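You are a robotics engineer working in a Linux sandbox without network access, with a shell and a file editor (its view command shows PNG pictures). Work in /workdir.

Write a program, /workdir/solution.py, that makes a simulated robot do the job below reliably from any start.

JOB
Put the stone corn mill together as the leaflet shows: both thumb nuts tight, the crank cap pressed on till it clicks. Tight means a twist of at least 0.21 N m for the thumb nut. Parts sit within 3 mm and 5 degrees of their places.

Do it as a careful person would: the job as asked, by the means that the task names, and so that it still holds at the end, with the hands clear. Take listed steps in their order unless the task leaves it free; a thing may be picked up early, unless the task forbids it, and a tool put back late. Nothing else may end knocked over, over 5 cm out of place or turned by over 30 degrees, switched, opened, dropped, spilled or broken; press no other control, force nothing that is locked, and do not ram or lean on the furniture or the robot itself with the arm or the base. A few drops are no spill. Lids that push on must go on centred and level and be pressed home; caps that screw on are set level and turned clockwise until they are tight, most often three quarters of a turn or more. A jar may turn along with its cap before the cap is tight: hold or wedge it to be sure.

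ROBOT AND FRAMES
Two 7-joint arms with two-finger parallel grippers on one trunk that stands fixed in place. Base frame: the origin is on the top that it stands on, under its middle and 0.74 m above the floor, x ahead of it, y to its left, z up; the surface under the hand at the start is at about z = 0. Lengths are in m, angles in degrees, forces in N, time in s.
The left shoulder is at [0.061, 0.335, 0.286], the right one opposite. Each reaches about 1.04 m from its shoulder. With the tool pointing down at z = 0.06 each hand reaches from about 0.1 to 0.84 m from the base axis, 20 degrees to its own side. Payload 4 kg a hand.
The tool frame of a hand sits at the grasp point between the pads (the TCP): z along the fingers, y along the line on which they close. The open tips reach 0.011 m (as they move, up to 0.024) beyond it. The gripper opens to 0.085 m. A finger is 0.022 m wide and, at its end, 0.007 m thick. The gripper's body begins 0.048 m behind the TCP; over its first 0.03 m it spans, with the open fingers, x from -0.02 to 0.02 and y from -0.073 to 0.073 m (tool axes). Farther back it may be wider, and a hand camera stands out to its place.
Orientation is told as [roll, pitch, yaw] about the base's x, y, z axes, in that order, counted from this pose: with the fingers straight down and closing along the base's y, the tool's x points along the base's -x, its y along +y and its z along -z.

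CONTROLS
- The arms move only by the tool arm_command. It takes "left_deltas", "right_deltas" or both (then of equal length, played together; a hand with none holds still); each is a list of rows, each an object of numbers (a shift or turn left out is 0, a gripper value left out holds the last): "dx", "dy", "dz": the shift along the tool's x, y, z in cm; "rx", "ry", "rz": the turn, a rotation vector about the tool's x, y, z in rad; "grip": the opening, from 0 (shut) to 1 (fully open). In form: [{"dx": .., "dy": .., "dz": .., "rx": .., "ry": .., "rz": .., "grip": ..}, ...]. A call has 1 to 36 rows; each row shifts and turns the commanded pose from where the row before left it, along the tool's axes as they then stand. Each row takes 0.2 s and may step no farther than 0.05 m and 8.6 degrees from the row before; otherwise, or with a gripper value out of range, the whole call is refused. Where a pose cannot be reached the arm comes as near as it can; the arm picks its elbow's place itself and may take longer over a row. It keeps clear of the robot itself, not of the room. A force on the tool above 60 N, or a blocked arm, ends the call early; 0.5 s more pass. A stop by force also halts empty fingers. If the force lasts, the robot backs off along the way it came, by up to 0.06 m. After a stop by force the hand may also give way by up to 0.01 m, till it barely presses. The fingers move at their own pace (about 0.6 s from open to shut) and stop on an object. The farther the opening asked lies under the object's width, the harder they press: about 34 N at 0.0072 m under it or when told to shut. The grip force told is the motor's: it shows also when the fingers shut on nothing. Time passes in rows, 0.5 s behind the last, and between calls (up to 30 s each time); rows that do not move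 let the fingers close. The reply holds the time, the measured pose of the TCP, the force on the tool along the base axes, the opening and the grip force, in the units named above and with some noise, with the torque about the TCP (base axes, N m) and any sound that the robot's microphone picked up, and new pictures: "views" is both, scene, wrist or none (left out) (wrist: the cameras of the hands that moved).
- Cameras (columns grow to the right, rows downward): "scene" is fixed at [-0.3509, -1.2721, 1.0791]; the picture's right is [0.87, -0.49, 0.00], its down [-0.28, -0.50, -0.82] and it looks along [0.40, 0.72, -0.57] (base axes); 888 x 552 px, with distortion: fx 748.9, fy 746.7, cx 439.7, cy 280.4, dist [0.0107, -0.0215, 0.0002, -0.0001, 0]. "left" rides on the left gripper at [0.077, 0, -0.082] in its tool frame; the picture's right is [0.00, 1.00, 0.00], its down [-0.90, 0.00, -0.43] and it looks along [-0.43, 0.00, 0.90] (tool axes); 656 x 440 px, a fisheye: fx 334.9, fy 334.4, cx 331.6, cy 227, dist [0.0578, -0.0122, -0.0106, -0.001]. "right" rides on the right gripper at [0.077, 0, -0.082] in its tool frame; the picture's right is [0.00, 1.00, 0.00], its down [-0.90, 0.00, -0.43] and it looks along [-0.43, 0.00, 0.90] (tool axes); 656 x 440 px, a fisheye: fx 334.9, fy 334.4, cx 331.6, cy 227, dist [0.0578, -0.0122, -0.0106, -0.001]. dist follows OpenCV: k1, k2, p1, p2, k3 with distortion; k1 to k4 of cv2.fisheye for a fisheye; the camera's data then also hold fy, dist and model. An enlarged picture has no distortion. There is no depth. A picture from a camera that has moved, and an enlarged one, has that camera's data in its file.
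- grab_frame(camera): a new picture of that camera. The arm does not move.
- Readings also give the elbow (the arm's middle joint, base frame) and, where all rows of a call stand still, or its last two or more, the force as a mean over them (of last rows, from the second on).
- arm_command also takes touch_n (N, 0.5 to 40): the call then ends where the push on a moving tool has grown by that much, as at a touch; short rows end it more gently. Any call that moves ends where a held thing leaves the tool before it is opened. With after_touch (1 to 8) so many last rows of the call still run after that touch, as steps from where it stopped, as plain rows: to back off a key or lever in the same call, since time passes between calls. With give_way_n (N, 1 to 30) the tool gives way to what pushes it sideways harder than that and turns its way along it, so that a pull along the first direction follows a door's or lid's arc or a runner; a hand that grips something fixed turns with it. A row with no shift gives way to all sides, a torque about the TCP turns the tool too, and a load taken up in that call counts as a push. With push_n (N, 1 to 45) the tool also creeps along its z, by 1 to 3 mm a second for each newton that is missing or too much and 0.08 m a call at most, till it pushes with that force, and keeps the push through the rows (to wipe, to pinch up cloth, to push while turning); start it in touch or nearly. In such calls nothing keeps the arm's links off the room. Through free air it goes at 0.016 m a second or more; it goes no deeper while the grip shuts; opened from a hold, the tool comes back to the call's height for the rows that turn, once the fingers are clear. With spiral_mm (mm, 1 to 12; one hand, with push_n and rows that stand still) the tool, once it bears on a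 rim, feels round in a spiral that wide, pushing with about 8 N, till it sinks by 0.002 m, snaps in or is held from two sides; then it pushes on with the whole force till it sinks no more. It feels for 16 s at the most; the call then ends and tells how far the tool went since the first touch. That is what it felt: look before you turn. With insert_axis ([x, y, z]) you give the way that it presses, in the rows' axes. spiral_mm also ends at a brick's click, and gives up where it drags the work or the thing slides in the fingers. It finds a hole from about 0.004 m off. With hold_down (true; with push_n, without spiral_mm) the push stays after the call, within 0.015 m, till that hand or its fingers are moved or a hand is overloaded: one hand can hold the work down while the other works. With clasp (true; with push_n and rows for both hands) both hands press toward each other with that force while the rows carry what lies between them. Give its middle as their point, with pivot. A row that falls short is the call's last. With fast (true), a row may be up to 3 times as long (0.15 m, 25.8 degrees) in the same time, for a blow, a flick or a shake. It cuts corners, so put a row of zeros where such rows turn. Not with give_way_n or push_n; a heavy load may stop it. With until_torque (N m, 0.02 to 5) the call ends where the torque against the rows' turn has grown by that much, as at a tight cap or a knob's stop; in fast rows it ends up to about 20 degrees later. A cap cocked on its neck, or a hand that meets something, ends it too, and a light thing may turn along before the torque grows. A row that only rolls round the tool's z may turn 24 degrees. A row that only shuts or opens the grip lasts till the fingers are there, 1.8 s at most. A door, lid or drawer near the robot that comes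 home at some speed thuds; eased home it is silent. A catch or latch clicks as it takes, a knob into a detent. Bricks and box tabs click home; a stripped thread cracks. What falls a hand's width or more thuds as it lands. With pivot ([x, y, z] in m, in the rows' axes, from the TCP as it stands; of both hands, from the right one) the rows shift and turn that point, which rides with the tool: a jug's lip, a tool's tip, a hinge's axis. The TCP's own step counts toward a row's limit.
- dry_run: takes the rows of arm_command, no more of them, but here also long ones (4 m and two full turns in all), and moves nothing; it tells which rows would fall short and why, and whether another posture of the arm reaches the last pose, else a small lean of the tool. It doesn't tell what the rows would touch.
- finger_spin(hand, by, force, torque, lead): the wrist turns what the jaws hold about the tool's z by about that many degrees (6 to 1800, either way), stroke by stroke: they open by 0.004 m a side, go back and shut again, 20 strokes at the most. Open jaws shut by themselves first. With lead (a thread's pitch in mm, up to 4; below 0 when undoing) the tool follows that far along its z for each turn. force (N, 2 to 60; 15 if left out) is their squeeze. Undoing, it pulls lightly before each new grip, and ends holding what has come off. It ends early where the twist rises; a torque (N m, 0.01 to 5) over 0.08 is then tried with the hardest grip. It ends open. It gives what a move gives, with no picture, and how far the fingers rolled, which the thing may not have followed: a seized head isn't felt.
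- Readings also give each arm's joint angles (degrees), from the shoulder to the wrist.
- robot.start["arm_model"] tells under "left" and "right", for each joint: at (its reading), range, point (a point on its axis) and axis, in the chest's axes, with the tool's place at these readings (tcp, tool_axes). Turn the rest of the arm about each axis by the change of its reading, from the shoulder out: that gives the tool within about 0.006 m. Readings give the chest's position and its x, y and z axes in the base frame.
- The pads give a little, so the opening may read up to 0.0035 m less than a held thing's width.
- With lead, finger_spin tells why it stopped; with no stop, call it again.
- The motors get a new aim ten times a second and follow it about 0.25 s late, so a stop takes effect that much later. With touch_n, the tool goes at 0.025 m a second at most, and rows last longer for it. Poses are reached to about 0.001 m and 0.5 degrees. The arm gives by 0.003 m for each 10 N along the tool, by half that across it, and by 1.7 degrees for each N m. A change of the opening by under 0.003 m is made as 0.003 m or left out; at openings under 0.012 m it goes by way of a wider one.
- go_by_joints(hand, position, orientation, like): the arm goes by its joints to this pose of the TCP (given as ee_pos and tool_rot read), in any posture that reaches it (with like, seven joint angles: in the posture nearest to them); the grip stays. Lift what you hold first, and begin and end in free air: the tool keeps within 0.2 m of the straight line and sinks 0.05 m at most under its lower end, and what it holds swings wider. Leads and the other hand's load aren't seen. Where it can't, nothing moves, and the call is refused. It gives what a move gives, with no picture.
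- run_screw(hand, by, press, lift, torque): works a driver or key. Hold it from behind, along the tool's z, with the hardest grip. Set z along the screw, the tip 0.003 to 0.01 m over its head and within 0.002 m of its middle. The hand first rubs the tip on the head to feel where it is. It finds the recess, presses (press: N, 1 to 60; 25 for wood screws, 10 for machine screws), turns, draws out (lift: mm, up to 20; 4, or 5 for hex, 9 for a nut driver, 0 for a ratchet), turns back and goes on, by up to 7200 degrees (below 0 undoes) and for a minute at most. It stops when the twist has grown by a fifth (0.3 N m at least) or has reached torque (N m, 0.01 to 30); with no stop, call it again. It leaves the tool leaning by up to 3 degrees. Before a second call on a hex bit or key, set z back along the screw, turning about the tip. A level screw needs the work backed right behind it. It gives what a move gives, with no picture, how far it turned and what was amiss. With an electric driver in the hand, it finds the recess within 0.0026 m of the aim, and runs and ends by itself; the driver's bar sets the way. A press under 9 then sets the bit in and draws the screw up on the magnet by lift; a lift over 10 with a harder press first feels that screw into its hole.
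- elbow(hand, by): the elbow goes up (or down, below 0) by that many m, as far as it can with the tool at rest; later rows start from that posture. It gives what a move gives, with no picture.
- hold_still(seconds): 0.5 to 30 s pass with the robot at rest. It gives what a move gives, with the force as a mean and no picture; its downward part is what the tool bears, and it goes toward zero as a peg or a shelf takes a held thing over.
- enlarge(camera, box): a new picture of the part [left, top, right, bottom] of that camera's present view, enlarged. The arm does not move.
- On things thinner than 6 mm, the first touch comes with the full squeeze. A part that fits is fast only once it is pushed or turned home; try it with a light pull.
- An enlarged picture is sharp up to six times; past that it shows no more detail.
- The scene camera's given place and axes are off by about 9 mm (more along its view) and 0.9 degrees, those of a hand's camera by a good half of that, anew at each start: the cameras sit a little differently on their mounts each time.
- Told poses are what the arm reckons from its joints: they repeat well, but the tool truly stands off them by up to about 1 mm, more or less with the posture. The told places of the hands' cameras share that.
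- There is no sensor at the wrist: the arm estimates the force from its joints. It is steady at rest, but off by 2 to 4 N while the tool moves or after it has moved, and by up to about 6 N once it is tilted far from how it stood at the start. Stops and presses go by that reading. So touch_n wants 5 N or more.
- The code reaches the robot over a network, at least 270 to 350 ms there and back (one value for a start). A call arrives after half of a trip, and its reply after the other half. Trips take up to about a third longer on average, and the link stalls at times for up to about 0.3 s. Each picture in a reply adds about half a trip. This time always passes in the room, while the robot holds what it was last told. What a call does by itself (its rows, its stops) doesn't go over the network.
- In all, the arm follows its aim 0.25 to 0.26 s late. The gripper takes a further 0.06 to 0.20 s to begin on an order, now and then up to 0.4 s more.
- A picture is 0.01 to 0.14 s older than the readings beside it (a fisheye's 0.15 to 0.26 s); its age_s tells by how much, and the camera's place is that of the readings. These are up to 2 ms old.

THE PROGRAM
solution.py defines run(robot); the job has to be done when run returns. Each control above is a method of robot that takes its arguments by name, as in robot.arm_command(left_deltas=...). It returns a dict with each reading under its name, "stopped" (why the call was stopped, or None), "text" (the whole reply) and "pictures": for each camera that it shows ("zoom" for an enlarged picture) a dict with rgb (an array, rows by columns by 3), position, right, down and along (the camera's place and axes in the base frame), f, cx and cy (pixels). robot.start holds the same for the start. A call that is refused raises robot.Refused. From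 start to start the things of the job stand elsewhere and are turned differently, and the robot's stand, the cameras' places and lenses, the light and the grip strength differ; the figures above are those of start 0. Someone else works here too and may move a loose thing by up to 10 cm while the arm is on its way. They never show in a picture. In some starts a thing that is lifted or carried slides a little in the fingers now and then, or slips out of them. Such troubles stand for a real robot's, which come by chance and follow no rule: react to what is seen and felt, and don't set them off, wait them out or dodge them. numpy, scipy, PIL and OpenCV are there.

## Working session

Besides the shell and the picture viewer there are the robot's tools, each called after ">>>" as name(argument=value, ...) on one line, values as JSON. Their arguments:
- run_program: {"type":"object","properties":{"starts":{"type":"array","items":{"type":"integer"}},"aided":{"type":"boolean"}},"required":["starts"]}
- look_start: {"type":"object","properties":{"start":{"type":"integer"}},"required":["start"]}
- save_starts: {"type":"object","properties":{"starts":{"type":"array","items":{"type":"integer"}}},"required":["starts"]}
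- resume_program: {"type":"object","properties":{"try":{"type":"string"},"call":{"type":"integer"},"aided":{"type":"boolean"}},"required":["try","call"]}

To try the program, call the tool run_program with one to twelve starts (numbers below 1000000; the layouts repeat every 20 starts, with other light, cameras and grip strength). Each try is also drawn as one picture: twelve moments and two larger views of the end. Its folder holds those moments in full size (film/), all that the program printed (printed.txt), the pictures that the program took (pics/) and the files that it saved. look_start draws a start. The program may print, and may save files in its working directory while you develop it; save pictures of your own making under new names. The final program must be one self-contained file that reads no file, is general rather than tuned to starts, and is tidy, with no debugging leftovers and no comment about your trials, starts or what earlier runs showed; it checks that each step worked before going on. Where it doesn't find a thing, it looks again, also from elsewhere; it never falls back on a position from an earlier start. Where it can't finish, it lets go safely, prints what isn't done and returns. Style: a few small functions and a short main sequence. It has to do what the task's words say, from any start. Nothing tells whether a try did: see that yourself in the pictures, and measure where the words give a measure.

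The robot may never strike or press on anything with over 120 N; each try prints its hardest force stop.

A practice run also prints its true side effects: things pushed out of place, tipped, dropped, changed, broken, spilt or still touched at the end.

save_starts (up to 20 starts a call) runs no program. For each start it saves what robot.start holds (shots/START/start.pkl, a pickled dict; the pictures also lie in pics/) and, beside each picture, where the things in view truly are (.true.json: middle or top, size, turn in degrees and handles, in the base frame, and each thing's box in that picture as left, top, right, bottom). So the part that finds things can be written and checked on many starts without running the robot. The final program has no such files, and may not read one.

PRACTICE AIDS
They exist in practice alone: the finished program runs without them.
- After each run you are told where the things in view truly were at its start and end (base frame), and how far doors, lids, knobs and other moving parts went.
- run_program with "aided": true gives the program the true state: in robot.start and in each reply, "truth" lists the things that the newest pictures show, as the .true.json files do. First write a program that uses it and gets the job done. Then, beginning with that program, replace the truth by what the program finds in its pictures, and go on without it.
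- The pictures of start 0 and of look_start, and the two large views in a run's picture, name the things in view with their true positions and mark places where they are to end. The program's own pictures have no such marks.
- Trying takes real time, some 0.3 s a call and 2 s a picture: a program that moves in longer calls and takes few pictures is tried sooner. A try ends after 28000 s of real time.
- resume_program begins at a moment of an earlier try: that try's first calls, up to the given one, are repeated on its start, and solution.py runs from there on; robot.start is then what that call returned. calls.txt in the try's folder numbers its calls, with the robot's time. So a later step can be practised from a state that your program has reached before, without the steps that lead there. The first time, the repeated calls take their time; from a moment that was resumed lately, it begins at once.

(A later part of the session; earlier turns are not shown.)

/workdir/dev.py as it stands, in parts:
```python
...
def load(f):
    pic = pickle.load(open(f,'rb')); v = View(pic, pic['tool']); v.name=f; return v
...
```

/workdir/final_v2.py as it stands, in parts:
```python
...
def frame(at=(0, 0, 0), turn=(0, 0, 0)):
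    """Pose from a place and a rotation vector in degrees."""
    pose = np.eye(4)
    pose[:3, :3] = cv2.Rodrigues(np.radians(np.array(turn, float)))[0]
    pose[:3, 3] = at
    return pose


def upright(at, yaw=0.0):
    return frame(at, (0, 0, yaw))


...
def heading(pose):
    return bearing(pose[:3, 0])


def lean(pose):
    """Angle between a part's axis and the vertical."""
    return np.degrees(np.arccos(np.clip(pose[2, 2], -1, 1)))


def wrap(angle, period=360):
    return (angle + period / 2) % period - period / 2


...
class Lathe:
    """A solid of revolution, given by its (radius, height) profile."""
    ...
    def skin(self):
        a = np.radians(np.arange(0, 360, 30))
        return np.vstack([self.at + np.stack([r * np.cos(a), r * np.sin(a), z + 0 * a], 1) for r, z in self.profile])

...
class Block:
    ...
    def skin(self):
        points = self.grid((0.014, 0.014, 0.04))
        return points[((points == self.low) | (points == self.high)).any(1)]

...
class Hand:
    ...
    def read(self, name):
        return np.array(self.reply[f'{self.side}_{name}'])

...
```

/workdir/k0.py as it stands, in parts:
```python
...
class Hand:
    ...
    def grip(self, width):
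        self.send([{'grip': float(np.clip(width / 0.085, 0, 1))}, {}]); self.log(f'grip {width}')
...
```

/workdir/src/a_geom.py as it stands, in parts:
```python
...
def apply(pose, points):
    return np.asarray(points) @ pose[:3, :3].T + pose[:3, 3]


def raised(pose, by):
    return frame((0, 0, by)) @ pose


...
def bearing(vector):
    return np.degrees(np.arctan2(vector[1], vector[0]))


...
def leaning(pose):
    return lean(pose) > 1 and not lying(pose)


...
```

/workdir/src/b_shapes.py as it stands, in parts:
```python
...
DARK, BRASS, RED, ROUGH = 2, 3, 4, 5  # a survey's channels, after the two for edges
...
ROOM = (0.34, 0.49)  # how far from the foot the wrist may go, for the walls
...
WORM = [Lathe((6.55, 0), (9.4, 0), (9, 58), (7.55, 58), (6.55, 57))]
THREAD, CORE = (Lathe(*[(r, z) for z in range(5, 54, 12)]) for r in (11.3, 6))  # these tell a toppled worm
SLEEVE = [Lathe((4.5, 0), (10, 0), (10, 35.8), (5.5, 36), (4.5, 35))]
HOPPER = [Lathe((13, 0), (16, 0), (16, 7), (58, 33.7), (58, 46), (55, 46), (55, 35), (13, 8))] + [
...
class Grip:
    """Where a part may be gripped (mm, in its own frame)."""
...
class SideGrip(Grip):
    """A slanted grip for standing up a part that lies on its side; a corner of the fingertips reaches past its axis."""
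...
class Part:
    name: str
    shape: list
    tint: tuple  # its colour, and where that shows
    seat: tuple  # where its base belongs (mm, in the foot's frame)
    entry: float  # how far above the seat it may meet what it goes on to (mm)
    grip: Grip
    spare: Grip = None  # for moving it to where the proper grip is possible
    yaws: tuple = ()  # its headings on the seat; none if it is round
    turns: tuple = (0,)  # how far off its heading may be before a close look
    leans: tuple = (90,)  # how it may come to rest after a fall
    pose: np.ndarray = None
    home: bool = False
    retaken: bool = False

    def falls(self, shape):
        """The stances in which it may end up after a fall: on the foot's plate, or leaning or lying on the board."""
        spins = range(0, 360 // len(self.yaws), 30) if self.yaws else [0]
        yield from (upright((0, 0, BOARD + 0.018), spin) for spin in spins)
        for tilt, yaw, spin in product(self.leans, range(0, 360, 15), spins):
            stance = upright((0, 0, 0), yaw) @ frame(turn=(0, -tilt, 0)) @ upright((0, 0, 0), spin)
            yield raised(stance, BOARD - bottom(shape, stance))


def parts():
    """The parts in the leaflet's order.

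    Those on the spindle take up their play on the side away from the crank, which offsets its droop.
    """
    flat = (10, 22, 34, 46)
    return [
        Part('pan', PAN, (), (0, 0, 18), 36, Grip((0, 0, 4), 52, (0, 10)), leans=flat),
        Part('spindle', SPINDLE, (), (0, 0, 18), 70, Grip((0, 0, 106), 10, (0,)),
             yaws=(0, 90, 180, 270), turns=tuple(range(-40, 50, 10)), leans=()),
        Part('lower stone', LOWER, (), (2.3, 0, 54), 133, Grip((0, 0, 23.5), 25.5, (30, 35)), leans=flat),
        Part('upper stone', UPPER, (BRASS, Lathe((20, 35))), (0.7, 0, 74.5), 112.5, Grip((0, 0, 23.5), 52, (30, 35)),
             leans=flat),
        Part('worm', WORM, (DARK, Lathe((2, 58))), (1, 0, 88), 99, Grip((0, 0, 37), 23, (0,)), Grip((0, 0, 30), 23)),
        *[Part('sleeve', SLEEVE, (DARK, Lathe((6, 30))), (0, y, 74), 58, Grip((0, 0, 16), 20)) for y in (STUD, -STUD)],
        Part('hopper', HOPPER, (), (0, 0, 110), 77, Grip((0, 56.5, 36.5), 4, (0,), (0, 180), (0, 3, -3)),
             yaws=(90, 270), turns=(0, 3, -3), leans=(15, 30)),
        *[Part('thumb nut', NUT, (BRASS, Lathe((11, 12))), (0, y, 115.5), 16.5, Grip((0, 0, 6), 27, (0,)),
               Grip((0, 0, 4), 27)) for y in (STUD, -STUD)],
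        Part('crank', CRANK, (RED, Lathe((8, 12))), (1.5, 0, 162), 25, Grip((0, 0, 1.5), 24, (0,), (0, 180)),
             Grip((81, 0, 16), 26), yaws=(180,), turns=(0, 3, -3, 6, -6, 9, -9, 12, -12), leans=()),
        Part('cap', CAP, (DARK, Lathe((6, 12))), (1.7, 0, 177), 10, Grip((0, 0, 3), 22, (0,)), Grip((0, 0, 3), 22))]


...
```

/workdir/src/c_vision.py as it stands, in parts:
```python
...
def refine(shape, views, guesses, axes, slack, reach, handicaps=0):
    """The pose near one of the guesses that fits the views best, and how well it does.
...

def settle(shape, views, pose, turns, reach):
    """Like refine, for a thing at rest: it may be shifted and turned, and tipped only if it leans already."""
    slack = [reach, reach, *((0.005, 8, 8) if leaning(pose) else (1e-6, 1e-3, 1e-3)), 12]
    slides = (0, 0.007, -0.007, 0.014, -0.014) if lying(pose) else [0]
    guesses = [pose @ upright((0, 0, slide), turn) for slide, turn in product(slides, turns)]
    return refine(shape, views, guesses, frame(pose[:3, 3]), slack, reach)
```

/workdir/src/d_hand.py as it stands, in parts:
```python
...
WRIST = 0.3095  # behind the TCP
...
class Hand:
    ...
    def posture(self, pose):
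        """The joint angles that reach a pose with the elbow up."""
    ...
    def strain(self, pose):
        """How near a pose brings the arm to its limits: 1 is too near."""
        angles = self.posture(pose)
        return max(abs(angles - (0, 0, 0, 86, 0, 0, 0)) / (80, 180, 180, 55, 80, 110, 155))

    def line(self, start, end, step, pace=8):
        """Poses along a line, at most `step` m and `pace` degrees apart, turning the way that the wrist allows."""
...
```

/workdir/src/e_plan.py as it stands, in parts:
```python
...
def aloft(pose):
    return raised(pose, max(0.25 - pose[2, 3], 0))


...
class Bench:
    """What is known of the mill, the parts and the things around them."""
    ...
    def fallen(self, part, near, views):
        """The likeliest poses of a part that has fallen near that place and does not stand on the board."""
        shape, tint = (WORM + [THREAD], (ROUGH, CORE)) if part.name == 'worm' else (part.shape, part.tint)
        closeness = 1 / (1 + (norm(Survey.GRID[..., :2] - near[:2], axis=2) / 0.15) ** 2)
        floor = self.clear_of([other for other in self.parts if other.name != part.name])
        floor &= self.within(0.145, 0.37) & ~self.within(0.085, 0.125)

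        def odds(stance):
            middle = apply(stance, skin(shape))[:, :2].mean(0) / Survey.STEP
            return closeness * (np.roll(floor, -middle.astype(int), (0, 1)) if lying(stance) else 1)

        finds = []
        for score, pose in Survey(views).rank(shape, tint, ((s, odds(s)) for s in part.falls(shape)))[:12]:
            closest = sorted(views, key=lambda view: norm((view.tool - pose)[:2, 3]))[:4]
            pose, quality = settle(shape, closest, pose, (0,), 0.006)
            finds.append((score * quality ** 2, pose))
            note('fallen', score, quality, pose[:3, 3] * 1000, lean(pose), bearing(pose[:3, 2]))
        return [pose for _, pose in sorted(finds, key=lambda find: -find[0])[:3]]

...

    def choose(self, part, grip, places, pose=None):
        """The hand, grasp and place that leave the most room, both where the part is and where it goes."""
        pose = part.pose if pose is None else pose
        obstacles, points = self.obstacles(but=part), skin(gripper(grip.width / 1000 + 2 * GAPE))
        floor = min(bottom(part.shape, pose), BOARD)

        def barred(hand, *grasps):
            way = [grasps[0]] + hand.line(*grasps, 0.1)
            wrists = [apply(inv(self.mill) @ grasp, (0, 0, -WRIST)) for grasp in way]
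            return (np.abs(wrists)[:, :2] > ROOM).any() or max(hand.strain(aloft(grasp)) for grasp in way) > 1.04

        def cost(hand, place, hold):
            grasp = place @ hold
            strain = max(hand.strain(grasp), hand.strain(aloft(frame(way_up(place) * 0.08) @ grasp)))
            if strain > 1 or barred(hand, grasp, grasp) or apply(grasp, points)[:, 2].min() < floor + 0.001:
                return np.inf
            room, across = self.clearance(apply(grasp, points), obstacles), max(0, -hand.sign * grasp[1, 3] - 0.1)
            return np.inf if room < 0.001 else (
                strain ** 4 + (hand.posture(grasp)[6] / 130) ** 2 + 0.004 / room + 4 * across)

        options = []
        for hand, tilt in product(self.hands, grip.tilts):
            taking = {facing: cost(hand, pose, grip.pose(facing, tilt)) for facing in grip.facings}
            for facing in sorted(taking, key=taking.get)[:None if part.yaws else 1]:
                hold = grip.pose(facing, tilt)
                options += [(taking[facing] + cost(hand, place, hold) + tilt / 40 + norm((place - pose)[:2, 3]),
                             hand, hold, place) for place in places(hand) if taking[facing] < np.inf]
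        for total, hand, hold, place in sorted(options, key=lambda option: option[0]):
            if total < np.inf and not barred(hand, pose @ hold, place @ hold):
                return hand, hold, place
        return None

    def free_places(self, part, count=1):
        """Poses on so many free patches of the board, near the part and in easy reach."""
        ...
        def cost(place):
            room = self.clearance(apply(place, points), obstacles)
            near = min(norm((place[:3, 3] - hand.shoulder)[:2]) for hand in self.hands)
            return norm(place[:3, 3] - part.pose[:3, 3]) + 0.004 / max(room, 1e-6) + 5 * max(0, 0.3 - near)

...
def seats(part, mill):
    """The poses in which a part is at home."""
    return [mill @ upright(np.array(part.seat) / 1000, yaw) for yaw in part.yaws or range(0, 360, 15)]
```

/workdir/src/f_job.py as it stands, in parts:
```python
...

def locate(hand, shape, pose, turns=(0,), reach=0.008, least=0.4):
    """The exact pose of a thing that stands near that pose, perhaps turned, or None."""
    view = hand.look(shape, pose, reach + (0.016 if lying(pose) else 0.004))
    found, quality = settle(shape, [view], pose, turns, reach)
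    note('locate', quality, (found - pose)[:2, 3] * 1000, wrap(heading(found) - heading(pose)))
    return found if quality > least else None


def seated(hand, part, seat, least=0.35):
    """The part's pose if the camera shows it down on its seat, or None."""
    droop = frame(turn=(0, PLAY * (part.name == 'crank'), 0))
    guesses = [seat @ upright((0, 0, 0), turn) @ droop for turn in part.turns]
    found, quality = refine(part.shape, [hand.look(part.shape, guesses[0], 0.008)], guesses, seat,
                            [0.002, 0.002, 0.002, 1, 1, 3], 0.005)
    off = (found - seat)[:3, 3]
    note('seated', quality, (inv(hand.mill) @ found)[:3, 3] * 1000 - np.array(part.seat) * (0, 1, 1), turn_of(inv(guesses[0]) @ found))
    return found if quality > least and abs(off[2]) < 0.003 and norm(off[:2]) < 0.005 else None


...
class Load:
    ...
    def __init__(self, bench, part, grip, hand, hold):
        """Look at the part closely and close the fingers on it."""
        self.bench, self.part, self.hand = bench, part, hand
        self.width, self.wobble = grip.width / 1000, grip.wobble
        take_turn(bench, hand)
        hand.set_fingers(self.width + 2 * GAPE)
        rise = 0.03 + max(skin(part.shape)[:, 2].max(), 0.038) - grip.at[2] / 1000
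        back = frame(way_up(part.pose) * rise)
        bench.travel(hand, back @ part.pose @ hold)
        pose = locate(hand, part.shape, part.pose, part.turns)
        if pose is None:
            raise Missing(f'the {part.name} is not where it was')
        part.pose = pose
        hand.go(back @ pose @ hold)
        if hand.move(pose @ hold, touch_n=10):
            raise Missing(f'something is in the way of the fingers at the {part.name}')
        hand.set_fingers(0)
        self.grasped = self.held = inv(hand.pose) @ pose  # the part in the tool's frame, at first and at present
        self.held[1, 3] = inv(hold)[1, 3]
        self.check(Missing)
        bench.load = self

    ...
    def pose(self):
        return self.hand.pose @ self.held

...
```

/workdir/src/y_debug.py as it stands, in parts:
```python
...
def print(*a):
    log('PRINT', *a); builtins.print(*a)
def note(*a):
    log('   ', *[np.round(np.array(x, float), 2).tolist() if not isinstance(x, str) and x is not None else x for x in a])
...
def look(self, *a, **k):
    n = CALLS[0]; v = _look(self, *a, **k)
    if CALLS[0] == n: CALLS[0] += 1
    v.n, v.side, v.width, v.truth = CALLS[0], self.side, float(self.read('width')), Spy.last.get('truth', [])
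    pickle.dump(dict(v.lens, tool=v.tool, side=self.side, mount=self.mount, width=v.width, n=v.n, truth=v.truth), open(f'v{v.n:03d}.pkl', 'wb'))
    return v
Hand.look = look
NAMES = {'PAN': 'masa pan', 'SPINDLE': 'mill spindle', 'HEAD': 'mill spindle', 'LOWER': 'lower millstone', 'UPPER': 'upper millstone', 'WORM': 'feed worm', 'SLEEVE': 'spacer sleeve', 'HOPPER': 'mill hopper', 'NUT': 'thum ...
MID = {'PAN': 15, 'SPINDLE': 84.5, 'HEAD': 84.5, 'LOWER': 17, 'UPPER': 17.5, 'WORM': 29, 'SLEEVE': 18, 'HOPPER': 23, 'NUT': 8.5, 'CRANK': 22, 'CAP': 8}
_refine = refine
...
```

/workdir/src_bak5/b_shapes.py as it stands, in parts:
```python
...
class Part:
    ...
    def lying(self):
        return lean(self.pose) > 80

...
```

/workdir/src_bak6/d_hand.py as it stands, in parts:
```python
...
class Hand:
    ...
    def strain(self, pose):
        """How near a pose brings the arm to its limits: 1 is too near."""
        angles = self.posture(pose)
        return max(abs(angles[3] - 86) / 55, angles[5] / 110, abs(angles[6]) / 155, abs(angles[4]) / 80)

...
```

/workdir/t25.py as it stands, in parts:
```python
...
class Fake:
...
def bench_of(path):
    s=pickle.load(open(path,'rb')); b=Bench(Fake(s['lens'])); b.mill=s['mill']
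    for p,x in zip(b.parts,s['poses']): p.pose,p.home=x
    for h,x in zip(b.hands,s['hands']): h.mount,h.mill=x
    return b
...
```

```bash
cd /workdir; python3 - <<'E'
p='src/c_vision.py'; s=open(p).read()
old=s[s.index("def settle("):]
new='''def settle(shape, views, guesses, reach):
    """Like refine, for a thing at rest: it may be shifted and turned, and tipped only if it leans already."""
    slack = [reach, reach, *((0.005, 8, 8) if leaning(guesses[0]) else (1e-6, 1e-3, 1e-3)), 12]
    return refine(shape, views, guesses, frame(guesses[0][:3, 3]), slack, reach,
                  [2 * norm((guess - guesses[0])[:3, 3]) for guess in guesses])
'''
s=s.replace(old,new); open(p,'w').write(s)
p='src/e_plan.py'; s=open(p).read()
s=s.replace("settle(shape, closest, pose, (0,), 0.006)","settle(shape, closest, [pose], 0.006)")
s=s.replace("shape, tint = (WORM + [THREAD], (ROUGH, CORE)) if part.name == 'worm' else (part.shape, part.tint)","shape, tint = part.toppled or (part.shape, part.tint)")
open(p,'w').write(s)
p='src/b_shapes.py'; s=open(p).read()
s=s.replace("THREAD, CORE = (Lathe(*[(r, z) for z in range(5, 54, 12)]) for r in (11.3, 6))  # these tell a toppled worm\n",
"TUBE = [Lathe((6.55, 0), (9.1, 0), (9.1, 58), (7.55, 58), (6.55, 57))]  # the worm, when its sides show\n")
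s=s.replace("""    pose: np.ndarray = None
""","""    toppled: tuple = None  # its shape and tint when it lies, if they differ
    pose: np.ndarray = None
""")
s=s.replace("Grip((0, 0, 37), 23, (0,)), Grip((0, 0, 30), 23)),","Grip((0, 0, 37), 23, (0,)), Grip((0, 0, 30), 23),\n             toppled=(TUBE, (ROUGH, Lathe(*[(6, z) for z in range(5, 54, 12)])))),")
open(p,'w').write(s)
p='src/f_job.py'; s=open(p).read()
old=s[s.index("def locate("):s.index("def seated(")]
new='''def locate(hand, shape, pose, turns=(0,), reach=0.008, least=0.4):
    """The exact pose of a thing that rests near that pose, perhaps turned, or None."""
    guesses, margin = [pose @ upright((0, 0, 0), turn) for turn in turns], reach + 0.004
    if lying(pose):
        guesses, margin = [pose @ frame((0, 0, 0.03 + slide), (turn, 0, 0)) @ frame((0, 0, -0.03)) for slide, turn
                           in product((0, 0.007, -0.007, 0.014, -0.014), (0, 8, -8, 16, -16))], 0.024
    found, quality = settle(shape, [hand.look(shape, pose, margin)], guesses, reach)
    note('locate', quality, (found - pose)[:2, 3] * 1000, wrap(heading(found) - heading(pose)))
    return found if quality > least else None


'''
s=s.replace(old,new)
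s=s.replace("pose = locate(hand, part.shape, part.pose, part.turns)","pose = locate(hand, part.toppled[0] if part.toppled and lying(part.pose) else part.shape, part.pose, part.turns)")
s=s.replace("rise = 0.03 + max(skin(part.shape)[:, 2].max(), 0.038) - grip.at[2] / 1000","rise = 0.06 if lying(part.pose) else 0.03 + max(skin(part.shape)[:, 2].max(), 0.038) - grip.at[2] / 1000")
open(p,'w').write(s)
E
sed -i "s/^NAMES = {'PAN'/NAMES = {'TUBE': 'feed worm', 'PAN'/; s/^MID = {'PAN'/MID = {'TUBE': 29, 'PAN'/" src/y_debug.py
awk 'length>120' src/[a-f]*.py | grep -v "note("
cat > t35.py <<'E'
# regression of the planner and of identify against final_v2 on saved states
from t25 import *
import types
old=types.ModuleType('old'); sys.modules['old']=old; exec(open('final_v2.py').read(),old.__dict__)
def old_bench(path):
    s=pickle.load(open(path,'rb')); b=old.Bench(Fake(s['lens'])); b.mill=s['mill']
    for p,x in zip(b.parts,s['poses']): p.pose,p.home=x
    for h,x in zip(b.hands,s['hands']): h.mount,h.mill=x
    return b
def job(path):
    b,o=bench_of(path),old_bench(path); ks=[i for i,p in enumerate(b.parts) if not p.home]
    if not ks or b.parts[ks[0]].pose is None: return None
    k=ks[0]; R=[]
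    for B,S in ((b,seats),(o,old.seats)):
        p=B.parts[k]; pl=B.choose(p,p.grip,lambda h:S(p,h.mill)); kind='proper'
        if not pl: places=B.free_places(p); pl=B.choose(p,p.spare or p.grip,lambda h:places); kind='spare'
        R.append(None if not pl else (kind,pl[0].side,round(heading(p.pose@pl[1])),round(180-lean(pl[1])),round(heading(pl[2]@pl[1])),round(pl[2][0,3],3),round(pl[2][1,3],3)))
    return path,b.parts[k].name,R
if __name__=='__main__':
    P=sorted(glob.glob('runs/039*/state_*.pkl')+glob.glob('runs/034*/state_*.pkl'))
    R=[r for r in Pool(2).map(job,P) if r]; print(len(R))
    for p,n,(a,b) in R:
        if a!=b: print(p,n,a,b)
E
time OMP_NUM_THREADS=1 timeout 550 python3 t35.py
```

```text
285
runs/034_start100/state_130.pkl sleeve ('proper', 'right', -15, 30, -60, np.float64(0.372), np.float64(0.056)) ('proper', 'right', -15, 30, 165, np.float64(0.372), np.float64(0.056))
runs/034_start101/state_101.pkl upper stone ('proper', 'left', 30, 35, 45, np.float64(0.322), np.float64(-0.09)) ('proper', 'right', 165, 35, -60, np.float64(0.323), np.float64(-0.09))
runs/034_start103/state_181.pkl sleeve ('proper', 'left', -60, 0, -45, np.float64(0.321), np.float64(0.107)) ('proper', 'right', 75, 0, 60, np.float64(0.322), np.float64(0.106))
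runs/034_start103/state_195.pkl sleeve ('proper', 'right', 75, 10, 45, np.float64(0.322), np.float64(-0.086)) ('proper', 'left', -90, 0, -60, np.float64(0.322), np.float64(-0.085))
runs/034_start107/state_135.pkl sleeve ('proper', 'right', 60, 0, 45, np.float64(0.372), np.float64(0.056)) ('proper', 'left', -60, 0, -45, np.float64(0.372), np.float64(0.056))
runs/034_start107/state_99.pkl upper stone ('proper', 'left', 30, 35, 60, np.float64(0.373), np.float64(-0.04)) ('proper', 'left', -105, 35, 60, np.float64(0.373), np.float64(-0.04))
runs/034_start110/state_158.pkl sleeve ('proper', 'right', 0, 30, -60, np.float64(0.371), np.float64(0.056)) ('proper', 'right', 0, 30, 165, np.float64(0.371), np.float64(0.056))
runs/034_start206/state_129.pkl sleeve ('proper', 'right', 30, 20, -45, np.float64(0.372), np.float64(0.056)) ('proper', 'right', 30, 20, 150, np.float64(0.372), np.float64(0.056))
runs/034_start211/state_174.pkl sleeve ('proper', 'right', 75, 0, 30, np.float64(0.372), np.float64(-0.086)) ('proper', 'left', -60, 0, -60, np.float64(0.371), np.float64(-0.086))
runs/034_start43/state_175.pkl sleeve ('proper', 'left', -60, 0, -60, np.float64(0.322), np.float64(-0.086)) ('proper', 'right', 75, 0, 45, np.float64(0.321), np.float64(-0.086))
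runs/034_start65/state_173.pkl sleeve ('proper', 'right', 60, 30, -60, np.float64(0.372), np.float64(-0.136)) ('proper', 'left', -60, 0, -60, np.float64(0.372), np.float64(-0.136))
runs/039_start312/state_99.pkl upper stone ('proper', 'left', 30, 35, 60, np.float64(0.322), np.float64(-0.041)) ('proper', 'left', -120, 35, -165, np.float64(0.322), np.float64(-0.041))
runs/039_start313/state_144.pkl sleeve ('proper', 'right', 60, 0, 45, np.float64(0.322), np.float64(-0.036)) ('proper', 'left', -75, 0, -60, np.float64(0.321), np.float64(-0.035))
runs/039_start313/state_155.pkl sleeve ('proper', 'right', 60, 0, 45, np.float64(0.322), np.float64(-0.036)) ('proper', 'left', -75, 0, -60, np.float64(0.321), np.float64(-0.035))
runs/039_start313/state_182.pkl sleeve ('proper', 'right', 60, 0, 45, np.float64(0.322), np.float64(-0.036)) ('proper', 'left', -75, 0, -60, np.float64(0.321), np.float64(-0.035))
runs/039_start313/state_193.pkl sleeve ('proper', 'right', 60, 0, 45, np.float64(0.322), np.float64(-0.036)) ('proper', 'left', -75, 0, -60, np.float64(0.321), np.float64(-0.035))
runs/039_start313/state_220.pkl sleeve ('proper', 'right', 60, 0, 45, np.float64(0.322), np.float64(-0.036)) ('proper', 'left', -75, 0, -60, np.float64(0.321), np.float64(-0.035))
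runs/039_start313/state_231.pkl sleeve ('proper', 'right', 60, 0, 45, np.float64(0.322), np.float64(-0.036)) ('proper', 'left', -75, 0, -60, np.float64(0.321), np.float64(-0.035))
runs/039_start313/state_259.pkl sleeve ('proper', 'right', 60, 0, 45, np.float64(0.322), np.float64(-0.036)) ('proper', 'left', -75, 0, -60, np.float64(0.321), np.float64(-0.035))
runs/039_start313/state_270.pkl sleeve ('proper', 'right', 60, 0, 45, np.float64(0.322), np.float64(-0.036)) ('proper', 'left', -75, 0, -60, np.float64(0.321), np.float64(-0.035))
runs/039_start313/state_297.pkl sleeve ('proper', 'right', 60, 0, 45, np.float64(0.322), np.float64(-0.036)) ('proper', 'left', -75, 0, -60, np.float64(0.321), np.float64(-0.035))
runs/039_start314/state_129.pkl sleeve ('proper', 'left', -60, 0, -45, np.float64(0.372), np.float64(0.057)) ('proper', 'right', 60, 0, 60, np.float64(0.372), np.float64(0.056))
runs/039_start315/state_99.pkl upper stone ('proper', 'left', 0, 35, 60, np.float64(0.323), np.float64(0.01)) ('proper', 'left', -90, 35, 60, np.float64(0.323), np.float64(0.01))
runs/039_start316/state_128.pkl sleeve ('proper', 'right', 0, 30, -60, np.float64(0.322), np.float64(0.106)) ('proper', 'right', 0, 30, 180, np.float64(0.322), np.float64(0.106))
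runs/039_start316/state_151.pkl sleeve ('proper', 'right', -15, 20, -30, np.float64(0.322), np.float64(-0.086)) ('proper', 'right', -15, 20, 120, np.float64(0.322), np.float64(-0.086))
runs/039_start316/state_98.pkl upper stone ('proper', 'left', 15, 35, 60, np.float64(0.323), np.float64(0.01)) ('proper', 'left', -90, 30, 60, np.float64(0.323), np.float64(0.01))
runs/039_start317/state_100.pkl upper stone ('proper', 'left', 45, 35, 60, np.float64(0.372), np.float64(-0.14)) ('proper', 'right', 150, 35, 135, np.float64(0.372), np.float64(-0.139))
runs/039_start318/state_99.pkl upper stone ('proper', 'left', 30, 35, 60, np.float64(0.323), np.float64(0.01)) ('proper', 'left', -105, 35, 60, np.float64(0.323), np.float64(0.01))
runs/039_start321/state_102.pkl upper stone ('proper', 'left', 30, 35, 45, np.float64(0.323), np.float64(-0.09)) ('proper', 'right', 165, 35, -60, np.float64(0.323), np.float64(-0.089))
runs/039_start322/state_296.pkl thumb nut ('proper', 'right', 150, 0, 60, np.float64(0.372), np.float64(-0.136)) ('proper', 'left', -135, 0, -60, np.float64(0.372), np.float64(-0.136))
runs/039_start323/state_172.pkl sleeve ('proper', 'left', -60, 0, -60, np.float64(0.321), np.float64(-0.086)) ('proper', 'right', 75, 0, 45, np.float64(0.321), np.float64(-0.085))
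runs/039_start323/state_505.pkl cap None ('spare', 'left', -135, 30, -135, np.float64(0.181), np.float64(-0.03))
real	4m58.628s
user	7m21.043s
sys	1m51.010s
```

```bash
cd /workdir; grep -E "== state|^#24[0-6]" runs/043_start446/log.txt | sed -n '/state 23/,/#246/p' | cut -c1-150; python3 - <<'E'
import pickle,glob
s=pickle.load(open(sorted(glob.glob('shots/*/start.pkl'))[0],'rb'))
m=s['arm_model']['left']; print(str(m)[:900])
E
cat > t36.py <<'E'
from t35 import *
b=old_bench('runs/043_start446/state_238.pkl'); part=b.parts[5]; print(part.pose[:3,3],bearing(part.pose[:3,2]))
grip=SideGrip((0,0,28),20,(40,-40,-50,-60,-70)); places=b.free_places(part); h,hold,place=b.choose(part,grip,lambda h:places)
print(h.side,place[:3,3]); 
for p in [part.pose@hold]+h.line(part.pose@hold,place@hold,0.1,30): print(h.posture(raised(p,.03)).round(), apply(p,(0,0,-WRIST))*1000)
for path,k in (('runs/034_start101/state_101.pkl',3),('runs/034_start107/state_99.pkl',3),('runs/034_start100/state_130.pkl',5),('runs/039_start317/state_100.pkl',3),('runs/039_start316/state_151.pkl',6)):
    b=old_bench(path); p=b.parts[k]; h,hold,place=b.choose(p,p.grip,lambda h:old.seats(p,h.mill)); print(path,h.side)
    for g in (p.pose@hold,place@hold): print('   ',h.posture(g).round(),h.posture(aloft(g)).round())
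E
python3 t36.py
```

```text
== state 238 after call 238
#240 t713 l  p[282.8, -295.4, 100.7] d[0.1, 0.4, -0.8] F[1, 1, 2] w31.5 ey0.07 q[60, 55, -4, 60, -18, 60, -97]  
#242 t715 l  p[282.7, -295.8, 101.4] d[0.3, -0.1, -0.1] F[1, 1, 1] w31.5 ey0.07 q[60, 55, -4, 60, -18, 61, -97]  
#243 t719 l {'touch_n': 10} p[283.1, -295.6, 41.2] d[0.7, 0.1, -0.3] F[0, 0, 2] w31.5 ey0.06 q[59, 60, -5, 62, -19, 54, -94]  
#244 t720 l {'grip': 0.0} p[283.2, -295.8, 41.7] d[0.5, -0.1, 0.3] F[1, 0, 2] w18.3 ey0.06 q[59, 60, -5, 62, -19, 54, -94]  
#245 t722 l  p[282.7, -295.8, 61.7] d[-0.1, -0.1, 0.2] F[-1, 0, 0] w18.3 ey0.06 q[59, 58, -4, 62, -19, 56, -95]  
#246 t725 l  p[312.2, -277.9, 68.4] d[-20.8, -13.0, -0.0] F[0, 0, 0] w18.3 ey-0.03 q[88, 70, 21, 41, 13, 80, -108]  
{'at': [8.13, 21.34, -28.65, 87.69, 10.43, 73.61, 141.92], 'range': [[-175.0, 175.0], [-126.0, 126.0], [-175.0, 175.0], [2.0, 145.0], [-175.0, 175.0], [-117.0, 117.0], [-175.0, 175.0]], 'point': [[0.06, 0.33, -0.1283], [0.0608, 0.3353, 0.0], [0.1374, 0.3308, 0.196], [0.2096, 0.3148, 0.3931], [0.3634, 0.1863, 0.3355], [0.4433, 0.1235, 0.3057], [0.4432, 0.1232, 0.1382]], 'axis': [[0.0, 0.0, -1.0], [0.1415, 0.9899, 0.0], [0.3602, -0.0515, 0.9315], [0.5663, 0.8056, -0.1744], [0.7553, -0.5919, -0.2816], [0.6167, 0.7872, -0.0007], [0.0001, -0.001, -1.0]], 'slides': [False, False, False, False, False, False, False], 'tcp': [0.4432, 0.1231, -0.0038], 'tool_axes': [[-1.0, -0.0001, -0.0001], [-0.0001, 1.0, -0.001], [0.0001, -0.001, -1.0]]}
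[ 0.3 -0.3  0. ] 43.600331216578795
left [ 0.4 -0.3  0. ]
[ 64.  49.   0.  83. -29.  31. -82.] [ 304.  -164.6  321.7]
[  72.   52.    0.   70.    9.   47. -112.] [ 242.  -239.8  342. ]
[  80.   60.    0.   59.   30.   64. -123.] [ 167.8 -300.1  315.3]
[  87.   69.    0.   51.   48.   79. -126.] [  98.5 -334.7  245.7]
[  91.   80.    0.   45.   65.   90. -129.] [  52.3 -340.2  143.8]
runs/034_start101/state_101.pkl right
    [ 91.  46.   0. 102.  44.  52.  40.] [91. 28.  0. 92. 35. 75. 60.]
    [ 13.  29.   0. 120. -44.  52. -39.] [ 13.  15.   0. 111. -36.  69. -55.]
runs/034_start107/state_99.pkl left
    [ 67.  39.   0. 124.  28.  50.  14.] [ 67.  15.   0. 112.  21.  82.  30.]
    [ 27.  36.   0. 103. -46.  53. -55.] [ 27.  26.   0.  94. -39.  67. -69.]
runs/034_start100/state_130.pkl right
    [ -9.  36.   0. 130.  -5.  44.  -2.] [ -9.   9.   0. 116.  -3.  84.  -5.]
    [ 70.  35.   0. 102.  42.  48.  65.] [70. 25.  0. 93. 34. 63. 79.]
runs/039_start317/state_100.pkl right
    [ 87.  46.   0. 102.  38.  56.  35.] [87. 28.  0. 92. 31. 80. 52.]
    [ 60.  29.   0. 119.  45.  52.  40.] [ 60.  16.   0. 110.  36.  69.  56.]
runs/039_start316/state_151.pkl right
    [ -9.  33.   0. 126.  -3.  41.  -3.] [ -9.  10.   0. 111.  -2.  79.  -5.]
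    [ 59.  28.   0. 112.  22.  52.  46.] [ 59.  17.   0. 101.  18.  73.  54.]
```

```bash
cd /workdir; python3 - <<'E'
p='src/d_hand.py'; s=open(p).read()
s=s.replace('''        return max(abs(angles - (0, 0, 0, 86, 0, 0, 0)) / (80, 180, 180, 55, 80, 110, 155))''',
'''        return max(abs(angles[3] - 86) / 55, angles[5] / 110, abs(angles[6]) / 155, abs(angles[4]) / 80)''')
open(p,'w').write(s)
p='src/e_plan.py'; s=open(p).read()
old=s[s.index("        def barred("):s.index("        def cost(hand, place, hold)")]
s=s.replace(old,'')
s=s.replace('''    def choose(self''','''    def barred(self, hand, start, end):
        """Whether a move would take the wrist near a wall or the other shoulder, or the arm to its limits."""
        way = [start] + hand.line(start, end, 0.1)
        wrists = np.array([apply(pose, (0, 0, -WRIST)) for pose in way])
        return ((abs(apply(inv(self.mill), wrists))[:, :2] > ROOM).any()
                or norm(wrists[:, :2] - hand.shoulder[:2] * (1, -1), axis=1).min() < 0.12
                or max(hand.strain(aloft(pose)) for pose in way) > 1.06)

    def choose(self''')
s=s.replace("or barred(hand","or self.barred(hand").replace("not barred(hand","not self.barred(hand")
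open(p,'w').write(s)
E
sed -i "s#P=sorted(glob.glob('runs/039\*/state_\*.pkl')+glob.glob('runs/034\*/state_\*.pkl'))#P=[l.split()[0] for l in open('/tmp/diff.txt')]#; s/round(pl\[2\]\[0,3\],3),round(pl\[2\]\[1,3\],3)/int(pl[2][0,3]*1000),int(pl[2][1,3]*1000)/" t35.py
cat > /tmp/diff.txt <<'E'
runs/034_start100/state_130.pkl
runs/034_start101/state_101.pkl
runs/034_start103/state_181.pkl
runs/034_start103/state_195.pkl
runs/034_start107/state_135.pkl
runs/034_start107/state_99.pkl
runs/034_start110/state_158.pkl
runs/034_start206/state_129.pkl
runs/034_start211/state_174.pkl
runs/034_start43/state_175.pkl
runs/034_start65/state_173.pkl
runs/039_start312/state_99.pkl
runs/039_start313/state_144.pkl
runs/039_start314/state_129.pkl
runs/039_start315/state_99.pkl
runs/039_start316/state_128.pkl
runs/039_start316/state_151.pkl
runs/039_start316/state_98.pkl
runs/039_start317/state_100.pkl
runs/039_start318/state_99.pkl
runs/039_start321/state_102.pkl
runs/039_start322/state_296.pkl
runs/039_start323/state_172.pkl
runs/039_start323/state_505.pkl
E
time OMP_NUM_THREADS=1 timeout 550 python3 t35.py; awk 'length>120' src/[a-f]*.py | grep -v "note("
```

```text
24
real	0m54.684s
user	1m17.723s
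sys	0m19.424s
```

```bash
cd /workdir; ls; cat final.sh build.sh; wc -l src/*.py; cat m11.py m13.py
```

```text
__pycache__
base.py
build.sh
cal0.py
cal1.py
cam0_left.npy
cam0_right.npy
cam1_left_cam.npy
cam1_left_tcp.npy
cam1_right_cam.npy
cam1_right_tcp.npy
cases.pkl
dev.py
dims.py
dims2.py
dims3.py
ex1.py
ex2.py
ex3.py
ex4.py
final.sh
final_v1.py
final_v2.py
fk.py
hough.py
hough2.py
k0.py
lg.sh
m1.py
m10.py
m11.py
m12.py
m13.py
m2.py
m3.py
m4.py
m5.py
m6.py
m7.py
m8.py
m9.py
mt0.pkl
pics
runs
sheet.py
shots
slips.sh
solution.py
src
src_bak1
src_bak2
src_bak3
src_bak4
src_bak5
src_bak6
st1.py
st2.py
st3.py
st4.py
st5.py
start0
sv.py
t1.py
t10.py
t10b.py
t11.py
t12.py
t13.py
t14.py
t15.py
t16.py
t17.py
t18.py
t19.py
t2.py
t20.py
t21.py
t22.py
t23.py
t24.py
t25.py
t26.py
t27.py
t28.py
t29.py
t3.py
t30.py
t31.py
t32.py
t33.py
t34.py
t35.py
t36.py
t4.py
t5.py
t6.py
t7.py
t8.py
t8b.py
t9.py
v
v0.py
#!/bin/bash
# final.sh : build without the development aids
cat src/[a-h]_*.py | grep -v '^ *note(' > solution.py
python3 -m py_compile solution.py && python3 -m pyflakes solution.py 2>/dev/null; wc -l solution.py
#!/bin/bash
# build.sh [main.py] : development build
cat src/[a-h]_*.py src/y_debug.py $1 > solution.py
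python3 -m py_compile solution.py
  175 src/a_geom.py
  115 src/b_shapes.py
  138 src/c_vision.py
   68 src/c_xsurvey.py
  151 src/d_hand.py
  150 src/e_plan.py
  432 src/f_job.py
   87 src/y_debug.py
 1316 total

# ---- practice only: let each part go at a random point of its way
import random
DROP = [False]
_follow = Hand.follow
def follow(self, path, **options):
    if DROP[0] == 2 and len(path) > 6:
        DROP[0] = False
        k = random.randint(len(path) // 4, len(path) * 3 // 4)
        path = path[:k + 4]
        rows = [row(inv(a) @ b) for a, b in zip(path, path[1:])]
        rows[k - 1]['grip'] = float(min(1, (self.read('width') + 0.012) / 0.085))
        for first in range(0, len(rows), 36):
            self.aim = path[min(first + 36, len(rows))]
            if self.send(rows[first:first + 36]): break
        log('DROP at', (path[k][:3, 3] * 1000).round().tolist())
        self.send([{'grip': 0.0}, {}, {}]) if False else self.send([{}] * 6)
        raise Trouble('the part slipped out of the fingers (forced)')
    return _follow(self, path, **options)
Hand.follow = follow
_travel = Bench.travel
def travel(self, hand, goal, load=None):
    if load and DROP[0]: DROP[0] = 2
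    try: _travel(self, hand, goal, load)
    except Trouble as t:
        if 'slipped' in str(t): load.part.pose = load.pose; self.load = None
        raise
Bench.travel = travel
_fit = fit_part
def topple(b, part):
    state = {'n': 0}
    def trial(bench, part):
        note('===== trial', part.name); save_state(bench, CALLS[0])
        load, seat = fetch(bench, part); hand = load.hand
        if state['n'] == 0:
            state['n'] = 1
            hand.go(raised(hand.aim, 0.025), step=0.01)
            side = random.choice((1, -1)) if part.name != 'crank' else 0
            if side: hand.move(hand.aim @ frame(turn=(0, side * 38, 0)))
            else: hand.move(raised(hand.aim, 0.06) @ frame(turn=(40, 0, 0)))
            hand.set_fingers(0.06); hand.send([{}] * 5); part.pose = load.pose; bench.load = None
            raise Trouble('toppled (forced)')
        load.put_down(part.pose); part.home = True; log('RESULT', part.name, 'taken in its proper grip')
    global fit_part
    fit_part = trial
    try: persist(b, part)
    except Trouble as t:
        log('RESULT', t); let_go(b)
    fit_part = _fit; part.home = False
def run(robot):
    b = Bench(Spy(robot)); random.seed(int(robot.start['left_ee_pos'][0] * 1e4) + int(robot.start['right_ee_pos'][1] * 1e4))
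    set_up(b); survey(b)
    try:
        topple(b, b.parts[4]); topple(b, b.parts[5])
        for part in b.parts[:4]:
            DROP[0] = part.name != 'spindle'
            persist(b, part); log('RESULT', part.name, 'home')
    except Trouble as t:
        log('RESULT', t)
    except Exception:
        log(traceback.format_exc()); raise
    let_go(b)
    for t in b.hands[0].robot.grab_frame(camera='scene')['truth']: log('END', t['name'], t['centre'], 'yaw', t['yaw'], 'tilt', t['tilt'])
```

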